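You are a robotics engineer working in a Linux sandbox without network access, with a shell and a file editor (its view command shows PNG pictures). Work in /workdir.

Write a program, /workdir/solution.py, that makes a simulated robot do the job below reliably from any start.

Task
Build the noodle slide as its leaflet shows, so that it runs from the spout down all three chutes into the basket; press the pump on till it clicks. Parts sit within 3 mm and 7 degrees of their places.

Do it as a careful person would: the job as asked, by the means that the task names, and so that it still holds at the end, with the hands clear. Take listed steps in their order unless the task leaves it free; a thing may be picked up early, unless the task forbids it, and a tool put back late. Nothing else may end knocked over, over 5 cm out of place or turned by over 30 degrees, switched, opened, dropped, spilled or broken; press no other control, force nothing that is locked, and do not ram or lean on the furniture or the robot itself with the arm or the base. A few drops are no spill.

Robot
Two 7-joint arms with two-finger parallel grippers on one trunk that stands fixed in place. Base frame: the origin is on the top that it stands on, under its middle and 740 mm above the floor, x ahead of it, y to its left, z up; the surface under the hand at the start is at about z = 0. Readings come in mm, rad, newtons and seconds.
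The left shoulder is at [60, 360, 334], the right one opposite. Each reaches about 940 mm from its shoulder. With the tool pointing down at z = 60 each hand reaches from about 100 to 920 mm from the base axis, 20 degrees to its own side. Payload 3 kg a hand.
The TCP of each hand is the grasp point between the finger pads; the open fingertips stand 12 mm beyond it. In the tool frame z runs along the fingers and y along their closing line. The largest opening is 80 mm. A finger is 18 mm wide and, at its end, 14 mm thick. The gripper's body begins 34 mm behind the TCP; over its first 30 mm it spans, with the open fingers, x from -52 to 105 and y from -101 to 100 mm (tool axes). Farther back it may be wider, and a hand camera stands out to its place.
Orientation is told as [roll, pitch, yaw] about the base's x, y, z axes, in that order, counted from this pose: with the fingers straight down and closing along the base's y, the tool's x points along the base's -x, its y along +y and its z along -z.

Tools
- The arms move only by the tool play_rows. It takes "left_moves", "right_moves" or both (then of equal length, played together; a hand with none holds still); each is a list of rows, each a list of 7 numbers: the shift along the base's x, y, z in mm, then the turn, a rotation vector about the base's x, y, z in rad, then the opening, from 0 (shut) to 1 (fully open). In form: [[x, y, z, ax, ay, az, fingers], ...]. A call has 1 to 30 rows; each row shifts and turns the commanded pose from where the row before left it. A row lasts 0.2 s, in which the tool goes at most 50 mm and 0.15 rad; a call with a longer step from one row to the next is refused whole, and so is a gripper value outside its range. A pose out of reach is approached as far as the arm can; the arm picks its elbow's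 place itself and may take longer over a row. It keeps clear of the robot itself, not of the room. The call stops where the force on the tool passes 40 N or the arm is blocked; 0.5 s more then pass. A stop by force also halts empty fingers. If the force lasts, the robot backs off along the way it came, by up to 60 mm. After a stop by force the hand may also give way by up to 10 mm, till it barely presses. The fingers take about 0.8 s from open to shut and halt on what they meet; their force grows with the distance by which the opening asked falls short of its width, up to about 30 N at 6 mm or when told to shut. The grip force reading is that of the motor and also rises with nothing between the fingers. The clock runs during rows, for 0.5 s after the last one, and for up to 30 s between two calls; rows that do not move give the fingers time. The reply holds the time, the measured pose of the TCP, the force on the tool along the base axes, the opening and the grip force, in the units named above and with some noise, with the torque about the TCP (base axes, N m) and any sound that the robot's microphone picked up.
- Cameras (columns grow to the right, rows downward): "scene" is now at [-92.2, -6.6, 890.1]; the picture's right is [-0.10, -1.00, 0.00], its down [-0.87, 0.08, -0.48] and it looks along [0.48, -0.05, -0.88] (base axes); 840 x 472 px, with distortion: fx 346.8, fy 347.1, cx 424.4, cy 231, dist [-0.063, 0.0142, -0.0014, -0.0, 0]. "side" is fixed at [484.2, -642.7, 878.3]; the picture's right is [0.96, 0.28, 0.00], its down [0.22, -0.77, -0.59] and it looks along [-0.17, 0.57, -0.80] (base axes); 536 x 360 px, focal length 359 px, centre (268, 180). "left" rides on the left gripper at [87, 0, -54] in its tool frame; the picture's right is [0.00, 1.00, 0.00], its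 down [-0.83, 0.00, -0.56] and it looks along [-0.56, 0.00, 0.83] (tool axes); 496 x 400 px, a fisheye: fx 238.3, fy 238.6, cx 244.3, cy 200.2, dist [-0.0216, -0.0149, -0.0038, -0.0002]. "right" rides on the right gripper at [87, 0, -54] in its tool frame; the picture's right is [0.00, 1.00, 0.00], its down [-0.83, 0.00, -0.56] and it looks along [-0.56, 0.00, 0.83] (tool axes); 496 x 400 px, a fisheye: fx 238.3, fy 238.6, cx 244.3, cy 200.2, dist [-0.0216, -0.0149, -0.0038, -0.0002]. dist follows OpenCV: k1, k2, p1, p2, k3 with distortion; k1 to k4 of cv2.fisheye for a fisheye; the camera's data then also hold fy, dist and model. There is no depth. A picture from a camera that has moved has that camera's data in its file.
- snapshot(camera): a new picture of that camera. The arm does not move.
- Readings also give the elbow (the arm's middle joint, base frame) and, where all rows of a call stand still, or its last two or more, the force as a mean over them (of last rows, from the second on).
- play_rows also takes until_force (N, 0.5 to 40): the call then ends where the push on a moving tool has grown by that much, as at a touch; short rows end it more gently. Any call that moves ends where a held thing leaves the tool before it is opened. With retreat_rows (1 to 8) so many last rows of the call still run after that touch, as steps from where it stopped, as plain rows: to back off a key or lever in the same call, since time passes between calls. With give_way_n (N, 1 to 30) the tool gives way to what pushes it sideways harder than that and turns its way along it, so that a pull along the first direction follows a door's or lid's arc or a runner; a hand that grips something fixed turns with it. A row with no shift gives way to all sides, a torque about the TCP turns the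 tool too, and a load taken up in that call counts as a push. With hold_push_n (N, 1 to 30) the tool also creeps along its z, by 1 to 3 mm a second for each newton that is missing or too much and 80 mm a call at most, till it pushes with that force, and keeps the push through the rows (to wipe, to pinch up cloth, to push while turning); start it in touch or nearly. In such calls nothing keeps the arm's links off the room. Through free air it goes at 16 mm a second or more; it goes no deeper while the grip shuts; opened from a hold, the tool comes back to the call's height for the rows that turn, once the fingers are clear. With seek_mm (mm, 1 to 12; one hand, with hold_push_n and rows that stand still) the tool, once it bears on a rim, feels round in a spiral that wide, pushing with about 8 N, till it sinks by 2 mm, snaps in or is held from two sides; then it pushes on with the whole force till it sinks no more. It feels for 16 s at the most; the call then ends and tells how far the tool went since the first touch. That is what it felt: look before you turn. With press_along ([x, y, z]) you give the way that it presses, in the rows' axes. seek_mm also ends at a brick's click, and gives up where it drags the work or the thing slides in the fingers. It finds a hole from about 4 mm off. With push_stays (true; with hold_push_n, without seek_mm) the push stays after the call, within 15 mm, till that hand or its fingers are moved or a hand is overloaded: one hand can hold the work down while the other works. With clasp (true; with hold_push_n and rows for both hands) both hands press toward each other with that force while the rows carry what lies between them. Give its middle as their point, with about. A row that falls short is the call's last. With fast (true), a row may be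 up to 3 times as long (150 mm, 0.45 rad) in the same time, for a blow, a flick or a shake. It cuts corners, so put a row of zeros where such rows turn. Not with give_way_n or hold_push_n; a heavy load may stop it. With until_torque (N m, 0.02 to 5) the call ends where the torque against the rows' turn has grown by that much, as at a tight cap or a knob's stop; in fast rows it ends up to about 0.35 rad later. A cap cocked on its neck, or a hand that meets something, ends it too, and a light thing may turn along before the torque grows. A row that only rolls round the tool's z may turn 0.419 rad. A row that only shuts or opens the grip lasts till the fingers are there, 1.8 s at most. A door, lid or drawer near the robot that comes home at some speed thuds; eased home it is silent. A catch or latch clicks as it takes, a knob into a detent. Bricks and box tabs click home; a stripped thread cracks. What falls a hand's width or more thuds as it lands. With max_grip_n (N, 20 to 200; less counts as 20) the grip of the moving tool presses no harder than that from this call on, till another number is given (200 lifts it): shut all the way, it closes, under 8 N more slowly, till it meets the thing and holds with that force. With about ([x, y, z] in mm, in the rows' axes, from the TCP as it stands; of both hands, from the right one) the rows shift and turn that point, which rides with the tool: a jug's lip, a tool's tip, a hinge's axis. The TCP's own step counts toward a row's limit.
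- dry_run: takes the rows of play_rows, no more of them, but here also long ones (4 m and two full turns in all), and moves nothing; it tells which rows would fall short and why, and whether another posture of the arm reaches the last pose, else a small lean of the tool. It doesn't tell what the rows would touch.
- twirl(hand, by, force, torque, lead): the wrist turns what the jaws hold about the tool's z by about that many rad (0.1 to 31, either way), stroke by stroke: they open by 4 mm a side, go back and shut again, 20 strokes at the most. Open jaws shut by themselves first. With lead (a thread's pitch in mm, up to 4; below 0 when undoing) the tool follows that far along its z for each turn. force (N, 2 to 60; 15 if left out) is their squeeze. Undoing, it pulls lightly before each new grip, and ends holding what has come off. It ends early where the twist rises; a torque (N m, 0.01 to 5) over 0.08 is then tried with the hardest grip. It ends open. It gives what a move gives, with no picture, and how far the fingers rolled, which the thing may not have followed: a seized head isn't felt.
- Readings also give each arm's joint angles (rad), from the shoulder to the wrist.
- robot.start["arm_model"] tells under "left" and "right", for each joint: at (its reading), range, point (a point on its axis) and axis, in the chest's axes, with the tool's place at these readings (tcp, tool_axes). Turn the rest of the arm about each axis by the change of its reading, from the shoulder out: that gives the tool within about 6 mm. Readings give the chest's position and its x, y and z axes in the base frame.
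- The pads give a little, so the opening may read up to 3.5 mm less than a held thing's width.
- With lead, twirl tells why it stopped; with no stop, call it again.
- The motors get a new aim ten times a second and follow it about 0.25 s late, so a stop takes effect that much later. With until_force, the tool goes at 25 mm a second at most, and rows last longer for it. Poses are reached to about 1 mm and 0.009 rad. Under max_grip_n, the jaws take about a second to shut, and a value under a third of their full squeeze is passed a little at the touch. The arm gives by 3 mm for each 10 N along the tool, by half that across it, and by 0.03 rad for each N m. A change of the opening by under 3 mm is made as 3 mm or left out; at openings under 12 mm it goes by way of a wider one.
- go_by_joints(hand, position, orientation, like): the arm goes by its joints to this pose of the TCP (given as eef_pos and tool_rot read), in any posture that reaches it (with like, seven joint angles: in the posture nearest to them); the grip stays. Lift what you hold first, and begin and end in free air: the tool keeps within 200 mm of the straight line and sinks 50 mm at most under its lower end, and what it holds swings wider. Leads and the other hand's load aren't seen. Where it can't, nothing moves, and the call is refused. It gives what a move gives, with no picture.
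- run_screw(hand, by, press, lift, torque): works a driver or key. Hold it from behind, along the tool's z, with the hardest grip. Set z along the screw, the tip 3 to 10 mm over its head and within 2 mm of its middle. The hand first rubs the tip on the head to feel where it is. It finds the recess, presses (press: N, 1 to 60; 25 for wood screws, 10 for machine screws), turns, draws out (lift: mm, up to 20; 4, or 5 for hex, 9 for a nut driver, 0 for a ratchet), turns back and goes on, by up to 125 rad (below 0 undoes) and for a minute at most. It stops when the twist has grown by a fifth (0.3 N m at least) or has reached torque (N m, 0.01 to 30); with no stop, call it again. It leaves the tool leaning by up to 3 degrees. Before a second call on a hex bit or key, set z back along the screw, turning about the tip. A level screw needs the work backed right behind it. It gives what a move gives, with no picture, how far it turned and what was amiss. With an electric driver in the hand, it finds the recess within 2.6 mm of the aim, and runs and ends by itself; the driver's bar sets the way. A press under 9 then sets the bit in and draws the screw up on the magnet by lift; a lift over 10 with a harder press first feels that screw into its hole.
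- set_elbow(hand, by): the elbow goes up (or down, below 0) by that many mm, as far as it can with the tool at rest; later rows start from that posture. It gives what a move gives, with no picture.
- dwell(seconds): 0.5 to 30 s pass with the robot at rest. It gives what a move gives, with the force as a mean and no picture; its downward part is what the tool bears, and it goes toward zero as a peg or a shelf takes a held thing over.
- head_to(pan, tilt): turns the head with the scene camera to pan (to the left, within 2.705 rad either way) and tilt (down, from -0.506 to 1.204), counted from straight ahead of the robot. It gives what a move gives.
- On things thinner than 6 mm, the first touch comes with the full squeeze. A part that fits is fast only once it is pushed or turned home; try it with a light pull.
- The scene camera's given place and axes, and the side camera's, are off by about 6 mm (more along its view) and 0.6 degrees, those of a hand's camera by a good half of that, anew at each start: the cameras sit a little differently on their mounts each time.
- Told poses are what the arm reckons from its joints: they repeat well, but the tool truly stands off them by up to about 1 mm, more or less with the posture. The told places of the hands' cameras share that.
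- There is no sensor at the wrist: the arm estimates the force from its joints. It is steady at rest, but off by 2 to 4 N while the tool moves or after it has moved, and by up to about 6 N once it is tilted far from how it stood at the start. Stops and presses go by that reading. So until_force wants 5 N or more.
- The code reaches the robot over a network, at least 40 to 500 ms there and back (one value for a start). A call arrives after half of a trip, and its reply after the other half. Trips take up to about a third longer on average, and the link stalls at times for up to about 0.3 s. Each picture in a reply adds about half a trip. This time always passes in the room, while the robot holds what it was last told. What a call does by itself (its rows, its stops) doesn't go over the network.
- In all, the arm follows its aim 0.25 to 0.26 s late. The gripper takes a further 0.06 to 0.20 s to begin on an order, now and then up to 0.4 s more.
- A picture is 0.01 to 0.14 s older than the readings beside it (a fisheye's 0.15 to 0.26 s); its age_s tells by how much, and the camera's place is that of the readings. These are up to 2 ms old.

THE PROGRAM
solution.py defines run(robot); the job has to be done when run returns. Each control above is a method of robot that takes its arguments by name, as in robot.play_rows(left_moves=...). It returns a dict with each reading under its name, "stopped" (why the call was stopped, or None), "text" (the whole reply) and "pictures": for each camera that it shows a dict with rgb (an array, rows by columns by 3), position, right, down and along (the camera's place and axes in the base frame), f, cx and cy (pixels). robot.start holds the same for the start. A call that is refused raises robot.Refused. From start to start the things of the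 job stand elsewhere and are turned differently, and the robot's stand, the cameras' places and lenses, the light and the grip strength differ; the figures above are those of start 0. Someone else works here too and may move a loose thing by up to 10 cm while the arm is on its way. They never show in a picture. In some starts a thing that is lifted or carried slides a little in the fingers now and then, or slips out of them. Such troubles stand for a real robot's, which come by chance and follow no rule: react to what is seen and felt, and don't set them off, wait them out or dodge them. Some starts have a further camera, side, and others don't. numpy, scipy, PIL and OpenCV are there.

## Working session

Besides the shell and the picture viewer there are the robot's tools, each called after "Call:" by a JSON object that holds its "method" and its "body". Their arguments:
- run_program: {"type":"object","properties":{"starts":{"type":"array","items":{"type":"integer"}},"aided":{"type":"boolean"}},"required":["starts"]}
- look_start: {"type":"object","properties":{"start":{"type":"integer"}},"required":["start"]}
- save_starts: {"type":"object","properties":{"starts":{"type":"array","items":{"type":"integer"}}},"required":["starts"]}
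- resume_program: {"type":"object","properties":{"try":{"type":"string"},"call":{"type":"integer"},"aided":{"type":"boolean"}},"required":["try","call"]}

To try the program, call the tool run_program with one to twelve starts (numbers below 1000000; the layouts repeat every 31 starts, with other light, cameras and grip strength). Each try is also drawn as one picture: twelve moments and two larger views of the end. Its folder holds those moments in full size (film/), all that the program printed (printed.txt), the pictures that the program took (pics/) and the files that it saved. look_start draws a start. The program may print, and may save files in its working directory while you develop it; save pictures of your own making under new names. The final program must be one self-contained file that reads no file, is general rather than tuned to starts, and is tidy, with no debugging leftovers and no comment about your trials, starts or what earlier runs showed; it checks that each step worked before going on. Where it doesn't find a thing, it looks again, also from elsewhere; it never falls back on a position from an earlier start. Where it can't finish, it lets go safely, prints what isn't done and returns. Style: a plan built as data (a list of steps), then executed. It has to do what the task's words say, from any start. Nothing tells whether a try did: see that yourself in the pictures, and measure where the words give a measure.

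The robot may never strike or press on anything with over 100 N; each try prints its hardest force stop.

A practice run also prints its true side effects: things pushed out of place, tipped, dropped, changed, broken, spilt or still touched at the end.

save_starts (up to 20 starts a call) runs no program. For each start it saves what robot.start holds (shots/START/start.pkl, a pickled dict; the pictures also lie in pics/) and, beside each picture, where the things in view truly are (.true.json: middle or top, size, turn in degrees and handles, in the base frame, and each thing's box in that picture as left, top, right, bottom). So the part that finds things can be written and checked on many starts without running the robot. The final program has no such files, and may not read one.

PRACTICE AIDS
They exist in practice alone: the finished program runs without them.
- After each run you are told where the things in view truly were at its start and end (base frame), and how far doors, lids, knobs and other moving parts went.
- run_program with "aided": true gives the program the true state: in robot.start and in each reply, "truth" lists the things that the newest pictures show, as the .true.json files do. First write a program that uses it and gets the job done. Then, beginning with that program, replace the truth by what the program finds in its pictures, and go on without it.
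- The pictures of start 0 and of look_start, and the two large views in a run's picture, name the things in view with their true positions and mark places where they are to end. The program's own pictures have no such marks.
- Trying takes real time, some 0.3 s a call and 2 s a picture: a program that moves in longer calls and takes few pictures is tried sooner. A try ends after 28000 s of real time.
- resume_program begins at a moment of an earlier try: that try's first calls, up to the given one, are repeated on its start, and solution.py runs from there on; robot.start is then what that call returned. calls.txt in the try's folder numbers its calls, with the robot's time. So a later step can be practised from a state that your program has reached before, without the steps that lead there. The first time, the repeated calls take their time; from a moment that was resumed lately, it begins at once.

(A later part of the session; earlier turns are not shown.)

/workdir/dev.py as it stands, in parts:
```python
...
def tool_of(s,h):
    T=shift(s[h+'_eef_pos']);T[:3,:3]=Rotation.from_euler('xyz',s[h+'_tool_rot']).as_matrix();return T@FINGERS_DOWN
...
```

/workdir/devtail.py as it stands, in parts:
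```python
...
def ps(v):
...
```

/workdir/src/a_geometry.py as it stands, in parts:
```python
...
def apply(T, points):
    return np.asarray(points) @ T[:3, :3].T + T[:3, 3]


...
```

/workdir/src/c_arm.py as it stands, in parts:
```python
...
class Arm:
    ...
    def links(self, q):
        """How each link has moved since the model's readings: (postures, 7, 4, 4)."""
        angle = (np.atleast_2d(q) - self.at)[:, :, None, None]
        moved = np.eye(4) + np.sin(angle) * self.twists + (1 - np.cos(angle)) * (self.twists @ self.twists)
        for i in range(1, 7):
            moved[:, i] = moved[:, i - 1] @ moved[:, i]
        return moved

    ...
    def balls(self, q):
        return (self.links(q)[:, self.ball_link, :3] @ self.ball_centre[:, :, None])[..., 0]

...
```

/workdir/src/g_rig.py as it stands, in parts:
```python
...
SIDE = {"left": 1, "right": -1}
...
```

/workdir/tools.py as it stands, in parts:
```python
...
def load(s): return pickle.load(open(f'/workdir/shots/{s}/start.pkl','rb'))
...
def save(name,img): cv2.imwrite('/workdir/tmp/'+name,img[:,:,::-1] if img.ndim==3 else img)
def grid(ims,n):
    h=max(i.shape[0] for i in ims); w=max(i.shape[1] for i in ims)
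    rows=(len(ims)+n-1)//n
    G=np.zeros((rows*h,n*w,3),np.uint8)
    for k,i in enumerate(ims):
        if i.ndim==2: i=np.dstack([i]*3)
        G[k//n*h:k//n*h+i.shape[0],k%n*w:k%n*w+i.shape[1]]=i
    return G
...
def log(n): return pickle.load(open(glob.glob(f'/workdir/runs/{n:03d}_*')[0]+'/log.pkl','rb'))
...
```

Call:
{"method": "run_program", "body": {"starts": [36]}}

```text
start 36: the program ran to its end; ended at 1082 s after 461 calls; force stops 0; side effects: none; picture: runs/018_start36/film.png
truly, at the start (base frame, mm): noodle slide basin middle [323.0, 93.0, 25.0], turned -85.0 degrees; bamboo joint middle [205.0, -315.0, 36.0], turned -17.0 degrees; bamboo chute middle [230.0, 399.0, 32.0], turned -110.0 degrees; bamboo joint middle [219.0, -218.0, 36.0], turned 19.0 degrees; bamboo joint middle [373.0, -130.0, 36.0], turned 88.0 degrees; bamboo chute middle [342.0, 378.0, 32.0], turned -83.0 degrees; bamboo joint middle [265.0, -338.0, 36.0], turned -68.0 degrees; bamboo joint middle [211.0, -104.0, 36.0], turned -70.0 degrees; bamboo joint middle [273.0, -272.0, 36.0], turned -15.0 degrees; bamboo chute middle [480.0, 401.0, 32.0], turned -90.0 degrees; noodle basket middle [481.0, -157.0, 33.0], turned 2.0 degrees; spring onion dish middle [461.0, -243.0, 25.0], turned -95.0 degrees; riser pipe middle [465.0, -305.0, 85.0], turned -90.0 degrees; water spout middle [315.0, 533.0, 26.0], turned 174.0 degrees; water pump middle [338.0, -342.0, 28.0], turned 30.0 degrees; noodle slide leaflet middle [651.0, 48.0, 133.0], turned -94.0 degrees
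truly, at the end (base frame, mm): noodle slide basin middle [323.0, 93.0, 25.0], turned -85.0 degrees; bamboo joint middle [170.0, -324.0, 36.0], turned -29.0 degrees; bamboo chute middle [230.0, 399.0, 32.0], turned -110.0 degrees; bamboo joint middle [348.0, 4.0, 64.0], turned 5.0 degrees; bamboo joint middle [257.0, 49.0, 64.0], turned 95.0 degrees; bamboo chute middle [257.0, 48.0, 102.0], turned 96.0 degrees; bamboo joint middle [224.0, -359.0, 36.0], turned -80.0 degrees; bamboo joint middle [348.0, 4.0, 106.0], turned -83.0 degrees; bamboo joint middle [393.0, 97.0, 64.0], turned 6.0 degrees; bamboo chute middle [349.0, 4.0, 144.0], turned -173.0 degrees; noodle basket middle [255.0, 162.0, 29.0], turned 82.0 degrees; spring onion dish middle [328.0, 123.0, 53.0], turned 5.0 degrees; riser pipe middle [425.0, -371.0, 85.0], turned -102.0 degrees; water spout middle [315.0, 533.0, 26.0], turned 174.0 degrees; water pump middle [383.0, 206.0, 66.0], turned 5.0 degrees
fit basket (ring): the basket is not where it was
fit pump (black post): the pump is not where it was
fit chute (first green post): go_by_joints was refused: it found no way there; nothing moved
fit joint (second green post): the fingers did not get hold of the joint
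fit joint (third green post): the fingers did not get hold of the joint
fit joint (third green post): the fingers did not get hold of the joint
fit joint (third green post): the fingers did not get hold of the joint
fit joint (third green post): the fingers did not get hold of the joint
fit basket (ring): no basket can be taken
fit basket (ring): no basket can be taken
fit basket (ring): no basket can be taken
fit basket (ring): no basket can be taken
fit basket (ring): no basket can be taken
fit basket (ring): no basket can be taken
fit basket (ring): no basket can be taken
Not done: fit basket (ring), fit joint (third green post), fit joint (third green post), fit chute (third green post), fit riser (black post), fit spout (black post), inspect basin (all)
calls 461 pics 116 cpu 90 clock [1081.7]
```

```bash
cd /workdir; grep -v -e 'basin seen' -e 'held seen' -e ' stop:' -e 'lowered' -e 'placed' -e deliver runs/018*/notes.txt | cut -c1-150 | sed -n '17,125p'
```

```text
49 STEP fit dish (red post) 0
49 pick right (460.8 -242.5 7.9 y115.7 t0.0) (460.8 -242.5 43.4 y115.7 t0.0) 0.00
52    loose seen <-1.2 -0.4 1.1|-0.4 -0.5 1.5> 0.43 0.62
52 dish (461.2 -243.0 7.8 y117.9 t0.0) 0.33 6
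55    gripped dish 51.00 <-0.3 -0.1 0.8|-0.1 -0.2 0.0> [-1.6 0.0 0.2]
62    socket 0.33
73 STEP fit basket (ring) 0
73 pick right (484.0 -157.2 4.1 y-89.9 t0.0) (515.6 -175.3 45.1 y60.1 t12.5) 12.50
78    loose seen <-0.8 -2.5 2.9|-0.9 2.3 -0.0> 0.24 2.70
78 TROUBLE the basket is not where it was
90 basket (481.0 -157.3 7.9 y-130.2 t0.0) 0.33 4
90 STEP fit basket (ring) 0
90 pick right (481.0 -157.3 7.9 y-130.2 t0.0) (508.8 -180.9 48.9 y49.8 t12.5) 12.50
92    loose seen <0.2 -0.2 -0.0|-0.0 -0.1 -0.0> 0.35 0.20
92 basket (480.9 -157.3 7.9 y-130.3 t0.0) 0.34 5
95    gripped basket 3.10 <-0.5 1.5 -1.9|-0.5 0.2 0.1> [-2.7 0.9 5.3]
105 STEP fit pump (black post) 0
105 pick right (311.8 -355.1 28.0 y24.4 t89.9) (346.1 -339.0 29.5 y25.1 t44.9) 45.00
108    loose seen <-0.3 -1.4 -0.1|-1.3 -2.0 -0.7> 0.00 0.78
108 TROUBLE the pump is not where it was
119 gone joint joint joint joint joint (273.2 -272.4 7.9 y-11.4 t0.0) (205.4 -315.3 7.9 y-107.5 t0.0) (219.2 -218.3 7.9 y17.1 t0.0) (265.2 -338.3 7.9 
119 pump (267.0 -380.5 28.6 y-1.0 t90.6) 0.35 5
119 joint (223.7 -359.5 8.0 y-171.2 t0.0) 0.40 4
119 joint (204.3 -232.1 8.1 y-172.2 t0.0) 0.40 5
119 joint (245.5 -296.6 8.0 y153.6 t0.0) 0.40 5
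119 joint (169.6 -323.9 8.0 y60.4 t0.0) 0.39 3
119 joint (373.8 -179.4 8.1 y-10.4 t0.0) 0.39 5
119 STEP fit pump (black post) 0
119 effort 1
119 pick left (267.0 -380.5 28.6 y-1.0 t90.6) (278.3 -378.0 30.4 y12.7 t15.6) 75.00
125    loose seen <0.2 0.7 0.4|-0.1 -0.7 1.8> 0.32 0.82
125 pump (267.2 -380.2 28.7 y-1.4 t90.2) 0.32 6
128    gripped pump 38.80 <0.2 -0.5 -0.1|-0.1 0.2 0.1> [1.8 -2.1 -0.3]
130 hand over (400.0 262.1 230.0 y-121.4 t45.0) (391.7 248.8 251.8 y-115.6 t45.0)
138    gripped pump 39.40 <0.8 0.8 -0.2|-0.1 -0.0 -0.2> [-1.5 0.9 1.6]
156 STEP press pump (black post) 0
163    pressed 12 -17.17 []
164    sound: heard snap
164    pressed 18 -17.97 ['snap']
166 STEP fit joint (first green post) 0
166 pick left (373.8 -179.4 8.1 y-10.4 t0.0) (373.8 -179.4 43.6 y-100.4 t0.0) 0.00
172    loose seen <-0.8 1.0 0.4|0.0 0.3 -2.0> 0.35 0.88
172 joint (373.5 -179.1 8.0 y-9.9 t0.0) 0.34 6
175    gripped joint 29.90 <0.1 0.1 -0.4|0.2 0.3 -0.1> [1.0 -1.7 -0.5]
187 STEP fit chute (first green post) 1
187 pick right (341.4 377.0 8.2 y-83.3 t0.0) (343.7 357.2 49.8 y96.7 t5.0) 5.00
191 REFUSED go_by_joints it found no way there; nothing moved
191 TROUBLE go_by_joints was refused: it found no way there; nothing moved
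202 STEP fit chute (first green post) 1
202 pick right (341.4 377.0 8.2 y-83.3 t0.0) (343.7 357.2 49.8 y96.7 t5.0) 5.00
205    loose seen <0.3 0.3 -0.5|-1.6 0.1 0.0> 0.43 1.16
205 chute (341.7 376.7 8.1 y-83.1 t0.0) 0.33 6
208    gripped chute 38.40 <-0.2 0.4 -0.5|-0.3 0.1 0.1> [-1.1 0.1 0.2]
218 STEP fit joint (second green post) 0
218 pick left (204.3 -232.1 8.1 y-172.2 t0.0) (204.3 -232.1 43.6 y-172.2 t0.0) 0.00
218    blind climb right (246.1 87.6 188.5 y-84.4 t15.3) [0.3 0.2 1.0 2.3 -0.4 1.0 -3.3]
223    loose seen <-0.2 -1.1 0.0|-0.3 -0.5 -0.9> 0.33 0.98
223 joint (204.2 -231.7 7.9 y-171.2 t0.0) 0.35 6
226    gripped joint 29.90 <0.2 -0.3 -0.7|0.1 0.3 -0.1> [2.2 -0.3 -0.9]
239 STEP fit joint (second green post) 1
239 pick left (245.5 -296.6 8.0 y153.6 t0.0) (245.5 -296.6 43.5 y93.6 t0.0) 0.00
241    loose seen <0.2 -0.6 0.4|-0.2 -0.2 -0.3> 0.37 0.66
241 joint (245.6 -296.4 8.2 y152.5 t0.0) 0.37 6
243    gripped joint 43.90 (-1.7 -0.9 -69.7 y-0.8 t0.2) [0.0 -1.5 -0.9]
244 TROUBLE the fingers did not get hold of the joint
257 gone joint (210.7 -103.1 5.2 y-92.0 t11.7)
257 joint (221.5 -119.0 8.0 y5.8 t0.0) 0.38 4
257 doubted dish (327.5 125.3 35.9 y-174.0 t0.0)
257 STEP fit joint (second green post) 1
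257 pick left (221.5 -119.0 8.0 y5.8 t0.0) (221.5 -119.0 43.5 y-159.2 t0.0) 0.00
261    loose seen <-0.2 1.3 0.5|0.1 0.4 1.9> 0.35 1.26
261 joint (221.1 -118.1 7.9 y8.8 t0.0) 0.33 5
264    gripped joint 29.60 <0.0 0.2 -0.1|-0.1 -0.2 -0.0> [1.2 -2.3 -0.5]
276 STEP fit chute (second green post) 2
276 pick left (478.3 399.6 8.2 y-89.6 t0.0) (478.3 399.6 51.4 y-89.6 t5.0) 5.00
281    loose seen <-0.8 -0.0 -0.7|-0.0 -0.1 0.0> 0.49 1.02
281 chute (478.2 400.3 8.0 y-89.6 t0.0) 0.42 6
284    gripped chute 38.40 <-0.4 0.7 -0.5|-0.3 0.1 0.3> [3.1 -1.2 0.1]
297 STEP fit joint (third green post) 0
297 pick left (245.6 -296.4 8.2 y152.5 t0.0) (245.6 -296.4 43.7 y-102.5 t0.0) 0.00
300    loose seen <0.5 -0.7 0.3|0.3 0.0 0.6> 0.34 0.67
300 joint (245.5 -296.2 8.0 y152.3 t0.0) 0.34 6
303    gripped joint 29.60 <-0.4 0.1 0.4|-0.0 0.0 -0.1> [0.9 -1.5 -0.8]
318 STEP fit joint (third green post) 1
318 pick left (169.6 -323.9 8.0 y60.4 t0.0) (170.1 -323.8 43.4 y-164.6 t15.0) 15.00
320    loose seen <0.6 0.6 0.4|0.4 0.5 -0.2> 0.35 0.90
320 joint (169.3 -323.5 7.9 y60.3 t0.0) 0.34 4
322    gripped joint 43.50 (-0.1 0.2 -56.6 y0.2 t0.3) [1.3 -0.8 0.1]
323 TROUBLE the fingers did not get hold of the joint
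334 STEP fit joint (third green post) 1
334 pick left (169.3 -323.5 7.9 y60.3 t0.0) (170.3 -323.7 43.1 y165.3 t30.0) 30.00
336    loose seen <0.2 -0.1 0.5|0.4 0.2 0.8> 0.32 0.38
336 joint (169.3 -323.4 8.0 y60.6 t0.0) 0.33 5
338    gripped joint 43.50 (-0.1 0.5 -32.8 y0.4 t0.2) [2.0 -2.2 0.7]
339 TROUBLE the fingers did not get hold of the joint
352 STEP fit joint (third green post) 1
352 pick left (169.3 -323.4 8.0 y60.6 t0.0) (170.3 -323.4 43.2 y-179.4 t30.0) 30.00
354    loose seen <0.5 -0.0 0.4|0.7 0.4 0.7> 0.36 0.38
354 joint (169.4 -323.3 8.0 y60.5 t0.0) 0.33 6
356    gripped joint 43.50 (0.4 0.5 -25.6 y0.2 t0.1) [2.8 -1.8 -1.2]
357 TROUBLE the fingers did not get hold of the joint
372 STEP fit joint (third green post) 1
372 pick left (169.4 -323.3 8.0 y60.5 t0.0) (169.8 -322.4 43.3 y-119.4 t30.0) 30.00
376    loose seen <0.5 -0.0 0.0|-0.1 0.1 0.3> 0.39 0.21
376 joint (169.3 -323.2 8.0 y61.0 t0.0) 0.34 6
378    gripped joint 43.50 (-0.6 0.1 -48.5 y0.0 t0.1) [0.6 -3.4 1.2]
379 TROUBLE the fingers did not get hold of the joint
391    blind climb right (256.5 -171.4 208.9 y-120.0 t8.3) [-1.7 0.8 2.4 2.9 -0.6 1.1 -3.0]
393 doubted basket (254.0 163.5 3.6 y-55.3 t0.0)
```

View /workdir/runs/018_start36/film.png

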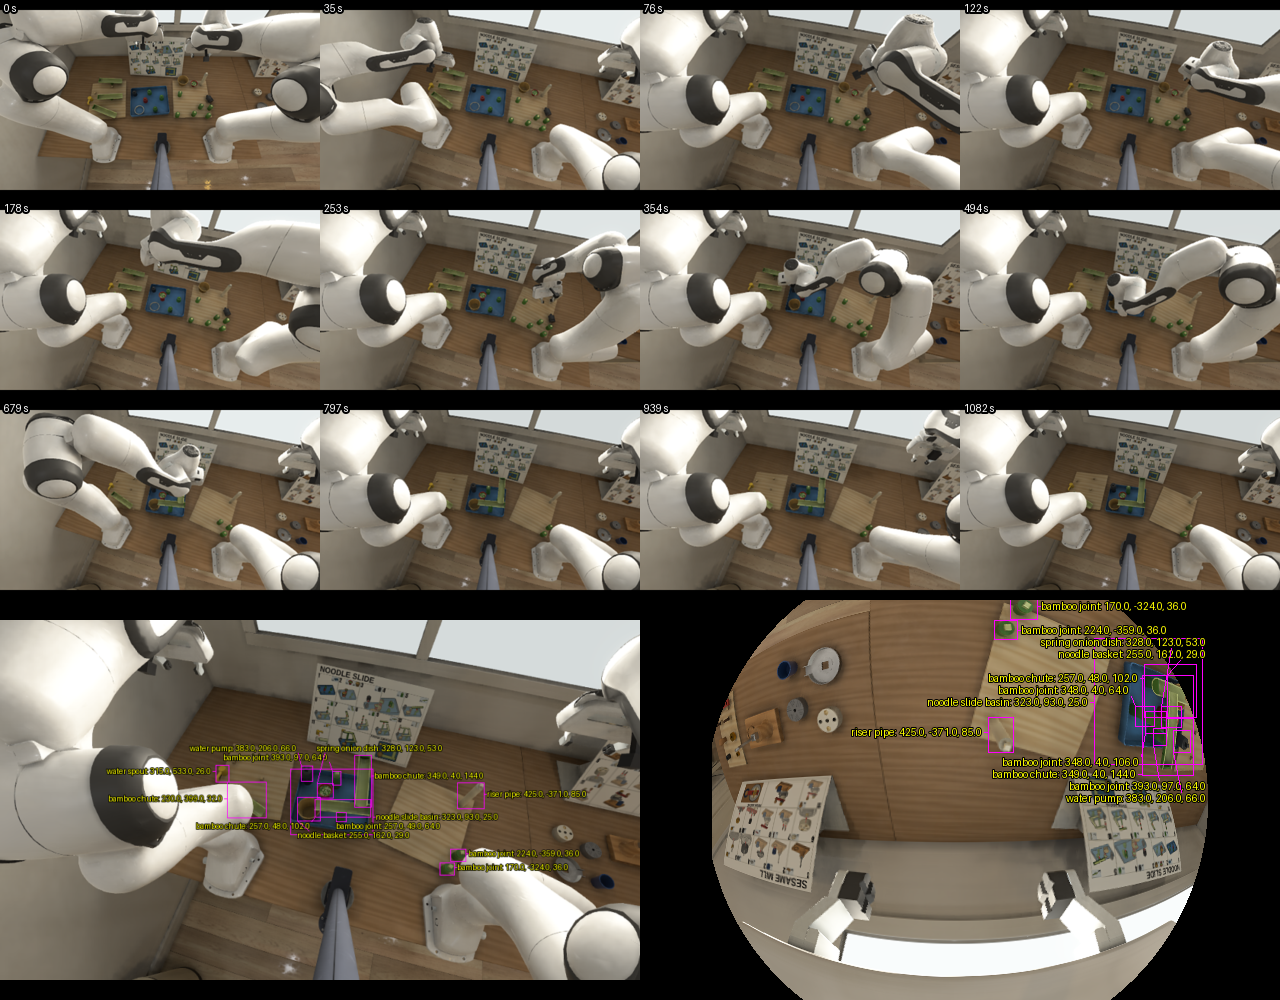

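```bash
cd /workdir && export OMP_NUM_THREADS=1 OPENBLAS_NUM_THREADS=1 && cat > lg.py <<'E'
from dev import *
S,L,n0=pickle.load(open(glob.glob(f'/workdir/runs/{sys.argv[1]}*/log.pkl')[0],'rb'))
for i in eval(sys.argv[2]):
    n,k,r=L[i-n0-1]
    if isinstance(r,str) or n=='snapshot': print(i,n,r if isinstance(r,str) else '',{a:np.round(b,2) if a!='hand' and a!='camera' else b for a,b in k.items()});continue
    h=k.get('hand') or ('left' if 'left_moves' in k else 'right')
    extra={a:b for a,b in r.items() if not a.startswith(('left_','right_','text','pict','chest','head','stopped in','stops so','time')) and b}
    print(i,n,h,len(k.get(h+'_moves',[])),k.get('until_force',''),ps(tool_of(r,h)),np.array(r[h+'_joint angles']),'w',r[h+'_grip_width'],'F',r[h+'_wrist_force'],str(extra)[:260])
E
python lg.py 018 "[240,242,243,244,319,321,322,337,338,355,356,377,378,190,191]"; sed -n '/^391/,$p' runs/018*/notes.txt | cut -c1-150 | head -12
```

```text
240 play_rows left 17  (246.7 -294.7 114.5 y94.4 t0.2) [ 0.58  0.93  0.89  1.62 -0.82  1.   -2.9 ] w 43.9 F [-0.9, -1.9, -0.2] {"left joints allow a turn about the tool's z of": [0.873, -0.175]}
242 play_rows left 2  (246.7 -294.7 114.6 y94.4 t0.2) [ 0.58  0.93  0.89  1.63 -0.82  1.   -2.9 ] w 43.9 F [-0.7, -1.8, -0.3] {'left hand out of reach, approached as far as the arm can': "row 1 (row 1: the arm would meet the robot's body; short by 11.0 mm and 0.017 rad)", "left joints allow a turn about the tool's z of": [0.873, -0.175]}
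243 play_rows left 16 10 (246.4 -294.6 113.4 y94.4 t0.2) [ 0.58  0.93  0.89  1.62 -0.83  1.   -2.89] w 43.9 F [0.0, -1.5, -0.9] {'left hand out of reach, approached as far as the arm can': "row 1 (row 1: the arm would meet the robot's body; short by 4.0 mm and 0.0 rad)", "left joints allow a turn about the tool's z of": [0.873, 0.0]}
244 play_rows left 9  (246.5 -294.3 183.1 y94.4 t0.2) [ 0.54  0.83  0.96  1.62 -0.75  1.1  -2.93] w 43.9 F [1.7, -1.4, 0.3] {"left joints allow a turn about the tool's z of": [0.873, -2.094]}
319 play_rows left 23  (187.8 -319.3 110.9 y-164.7 t15.2) [ 0.53  1.09  1.04  1.59 -0.77  0.97 -1.16] w 43.5 F [0.8, -1.6, 1.9] {"left joints allow a turn about the tool's z of": [0.698, -0.349]}
321 play_rows left 2  (184.9 -319.4 100.9 y-164.7 t14.7) [ 0.54  1.1   1.02  1.59 -0.78  0.96 -1.16] w 43.5 F [3.6, -3.3, 1.1] {"left joints allow a turn about the tool's z of": [0.524, -0.349]}
322 play_rows left 13 10 (183.9 -319.6 98.0 y-164.7 t14.7) [ 0.55  1.1   1.02  1.59 -0.78  0.95 -1.15] w 43.5 F [1.3, -0.8, 0.1] {'left hand out of reach, approached as far as the arm can': "row 2 (row 2: the arm would meet the robot's body; short by 5.0 mm and 0.0 rad)", "left joints allow a turn about the tool's z of": [0.524, -0.349]}
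337 play_rows left 2  (199.4 -331.7 96.0 y165.5 t29.8) [ 0.72  1.2   0.91  1.19 -0.4   1.3  -1.94] w 43.5 F [2.4, -4.9, 0.0] {"left joints allow a turn about the tool's z of": [1.92, -4.363]}
338 play_rows left 14 10 (186.0 -328.3 71.7 y165.0 t29.8) [ 0.72  1.23  0.9   1.23 -0.41  1.25 -1.94] w 43.5 F [2.0, -2.2, 0.7] {'left hand out of reach, approached as far as the arm can': "row 7 (row 7: the arm would meet the robot's body; short by 5.0 mm and 0.0 rad)", "left joints allow a turn about the tool's z of": [0.0, 0.0]}
355 play_rows left 2  (200.8 -322.9 95.4 y-179.6 t30.5) [ 0.73  1.02  0.72  1.41 -0.12  1.05 -1.84] w 43.5 F [0.6, -2.5, 1.8] {"left joints allow a turn about the tool's z of": [2.094, -4.189]}
356 play_rows left 14 10 (183.5 -323.6 65.2 y-179.6 t29.9) [ 0.76  1.05  0.7   1.44 -0.13  0.98 -1.84] w 43.5 F [2.8, -1.8, -1.2] {'left hand out of reach, approached as far as the arm can': "row 9 (row 9: the arm would meet the robot's body; short by 5.0 mm and 0.0 rad)", "left joints allow a turn about the tool's z of": [0.175, -0.698]}
377 play_rows left 2  (184.9 -296.4 95.7 y-119.5 t29.9) [ 0.79  0.72  0.59  2.01  0.16  0.17 -1.05] w 43.5 F [1.0, -1.5, 1.9] {"left joints allow a turn about the tool's z of": [1.571, -0.175]}
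378 play_rows left 14 10 (181.6 -301.7 85.5 y-119.5 t29.9) [ 0.81  0.74  0.57  1.98  0.15  0.16 -1.04] w 43.5 F [0.6, -3.4, 1.2] {'left hand out of reach, approached as far as the arm can': "row 4 (row 4: the arm would meet the robot's body; short by 5.0 mm and 0.0 rad)", "left joints allow a turn about the tool's z of": [1.222, 0.0]}
190 play_rows right 2  (380.1 -450.3 449.8 y-0.1 t0.2) [-0.27 -0.72 -0.    2.42  0.    1.44 -0.27] w 54.1 F [-1.0, 0.2, -0.3] {"right joints allow a turn about the tool's z of": [3.491, -4.538]}
191 go_by_joints REFUSED it found no way there; nothing moved {'hand': 'right', 'position': array([344.45, 351.13, 400.  ]), 'orientation': array([-0.  , -0.09,  1.69]), 'like': array([ 1.17,  0.8 ,  0.02,  0.72,  0.02,  1.55, -0.5 ])}
391    blind climb right (256.5 -171.4 208.9 y-120.0 t8.3) [-1.7 0.8 2.4 2.9 -0.6 1.1 -3.0]
393 doubted basket (254.0 163.5 3.6 y-55.3 t0.0)
393 basket (226.7 184.3 42.5 y-13.1 t84.9) 0.30 1
393 STEP fit basket (ring) 0
393 TROUBLE no basket can be taken
404 STEP fit basket (ring) 0
404 TROUBLE no basket can be taken
416 STEP fit basket (ring) 0
416 TROUBLE no basket can be taken
426 STEP fit basket (ring) 0
426 TROUBLE no basket can be taken
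437 STEP fit basket (ring) 0
```

```bash
cd /workdir && export OMP_NUM_THREADS=1 OPENBLAS_NUM_THREADS=1 && cat > t32.py <<'E'
from dev import *
S,L,n0=pickle.load(open(glob.glob(f'/workdir/runs/018*/log.pkl')[0],'rb'))
A=ARMS['left']
for i in (242,322,338,356,378):
    n,k,r=L[i-n0-1];q=np.array(r['left_joint angles']);b=A.balls(q)[0];d=np.hypot(b[:,0],b[:,1])-A.ball_radius
    o=np.argsort(d)[:3];print(i,[(int(j),int(A.ball_link[j]),b[j].round().tolist(),round(d[j])) for j in o])
    M=A.links(q)[0];print('    elbow',apply(M[2],A.points[3]).round(),'wrist',apply(M[4],A.points[4]).round(),r['head pan, tilt'])
# closest passes without complaint
best=[]
for run in ('016','018'):
  S,L,n0=pickle.load(open(glob.glob(f'/workdir/runs/{run}*/log.pkl')[0],'rb'))
  for i,(n,k,r) in enumerate(L,n0+1):
    if isinstance(r,str) or n!='play_rows': continue
    for h in SIDE:
        if h+'_moves' in k:
            b=ARMS[h].balls(np.array(r[h+'_joint angles']))[0];d=np.hypot(b[:,0],b[:,1])-A.ball_radius;j=d.argmin()
            best.append((round(d[j]),run,i,h,int(j),b[j].round().tolist(),[str(v)[:70] for a,v in r.items() if 'out of reach' in a]))
for b in sorted(best)[:60:3]: print(b)
print([b for b in best if b[-1] and b[1]=='016'])
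E
python t32.py
```

```text
242 [(15, 3, [219.0, 135.0, 519.0], 202), (18, 4, [294.0, -25.0, 440.0], 235), (14, 3, [252.0, 147.0, 491.0], 237)]
    elbow [263. 151. 482.] wrist [ 262. -208.  322.] [0.248, 1.1]
322 [(15, 3, [246.0, 128.0, 483.0], 222), (5, 0, [21.0, 296.0, 334.0], 237), (18, 4, [303.0, -34.0, 395.0], 245)]
    elbow [282. 144. 437.] wrist [ 247. -219.  290.] [0.248, 1.1]
338 [(15, 3, [217.0, 86.0, 437.0], 178), (14, 3, [244.0, 99.0, 404.0], 209), (12, 2, [263.0, 108.0, 382.0], 229)]
    elbow [253. 104. 393.] wrist [ 281. -267.  267.] [0.248, 1.1]
356 [(15, 3, [200.0, 91.0, 470.0], 165), (14, 3, [234.0, 106.0, 444.0], 203), (12, 2, [257.0, 117.0, 427.0], 227)]
    elbow [246. 112. 436.] wrist [ 267. -237.  256.] [0.248, 1.1]
378 [(15, 3, [157.0, 120.0, 542.0], 142), (18, 4, [220.0, -18.0, 422.0], 161), (17, 3, [230.0, 15.0, 472.0], 172)]
    elbow [210. 137. 520.] wrist [ 185. -140.  243.] [0.248, 1.1]
(31, '018', 219, 'right', 20, [65.0, -13.0, 636.0], [])
(70, '016', 107, 'right', 23, [75.0, -98.0, 461.0], [])
(81, '016', 138, 'left', 26, [131.0, 19.0, 373.0], [])
(83, '016', 195, 'right', 23, [135.0, -24.0, 459.0], [])
(86, '016', 359, 'left', 15, [125.0, 66.0, 474.0], [])
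(86, '016', 362, 'left', 15, [125.0, 65.0, 473.0], [])
(89, '016', 376, 'left', 15, [121.0, 78.0, 499.0], [])
(91, '018', 217, 'right', 21, [127.0, 6.0, 450.0], [])
(93, '016', 382, 'left', 15, [131.0, 70.0, 480.0], [])
(95, '016', 115, 'right', 23, [108.0, -102.0, 461.0], [])
(99, '016', 246, 'right', 20, [123.0, -57.0, 648.0], [])
(104, '018', 211, 'right', 21, [139.0, -9.0, 427.0], [])
(107, '018', 214, 'right', 23, [158.0, 32.0, 353.0], [])
(108, '018', 208, 'right', 13, [154.0, -56.0, 430.0], [])
(109, '018', 209, 'right', 13, [150.0, -67.0, 462.0], [])
(110, '018', 206, 'right', 13, [150.0, -70.0, 470.0], [])
(114, '018', 260, 'left', 18, [161.0, 65.0, 514.0], [])
(115, '018', 262, 'left', 18, [164.0, 62.0, 506.0], [])
(118, '016', 255, 'left', 15, [142.0, 100.0, 523.0], [])
(122, '018', 159, 'right', 13, [129.0, -122.0, 555.0], [])
[(145, '016', 400, 'left', 15, [119.0, 161.0, 593.0], ['row 8 (row 8: the arm would meet the other arm; short by 31.0 mm and 0']), (152, '016', 412, 'left', 15, [125.0, 166.0, 596.0], ['row 8 (row 8: the arm would meet the other arm; short by 29.0 mm and 0']), (155, '016', 424, 'left', 15, [125.0, 168.0, 597.0], ['row 8 (row 8: the arm would meet the other arm; short by 27.0 mm and 0'])]
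```

```bash
cd /workdir && ls shots/5/pics shots/0/pics; python - <<'E'
from tools import *
ims=[load(s)['pictures']['side']['rgb'] for s in range(31) if 'side' in load(s)['pictures']][:4]
print([s for s in range(31) if 'side' in load(s)['pictures']])
save('a.png',grid(ims,2))
E
```

```text
shots/0/pics:
000_left.json
000_left.png
000_left.true.json
000_right.json
000_right.png
000_right.true.json
000_scene.json
000_scene.png
000_scene.true.json
000_side.json
000_side.png
000_side.true.json

shots/5/pics:
000_left.json
000_left.png
000_left.true.json
000_right.json
000_right.png
000_right.true.json
000_scene.json
000_scene.png
000_scene.true.json
000_side.json
000_side.png
000_side.true.json
[0, 1, 2, 3, 4, 5, 6, 7, 8, 9, 10, 11, 12, 13, 14, 15, 16, 17, 18, 19, 20, 21, 22, 23, 24, 25, 26, 27, 28, 29, 30]
```

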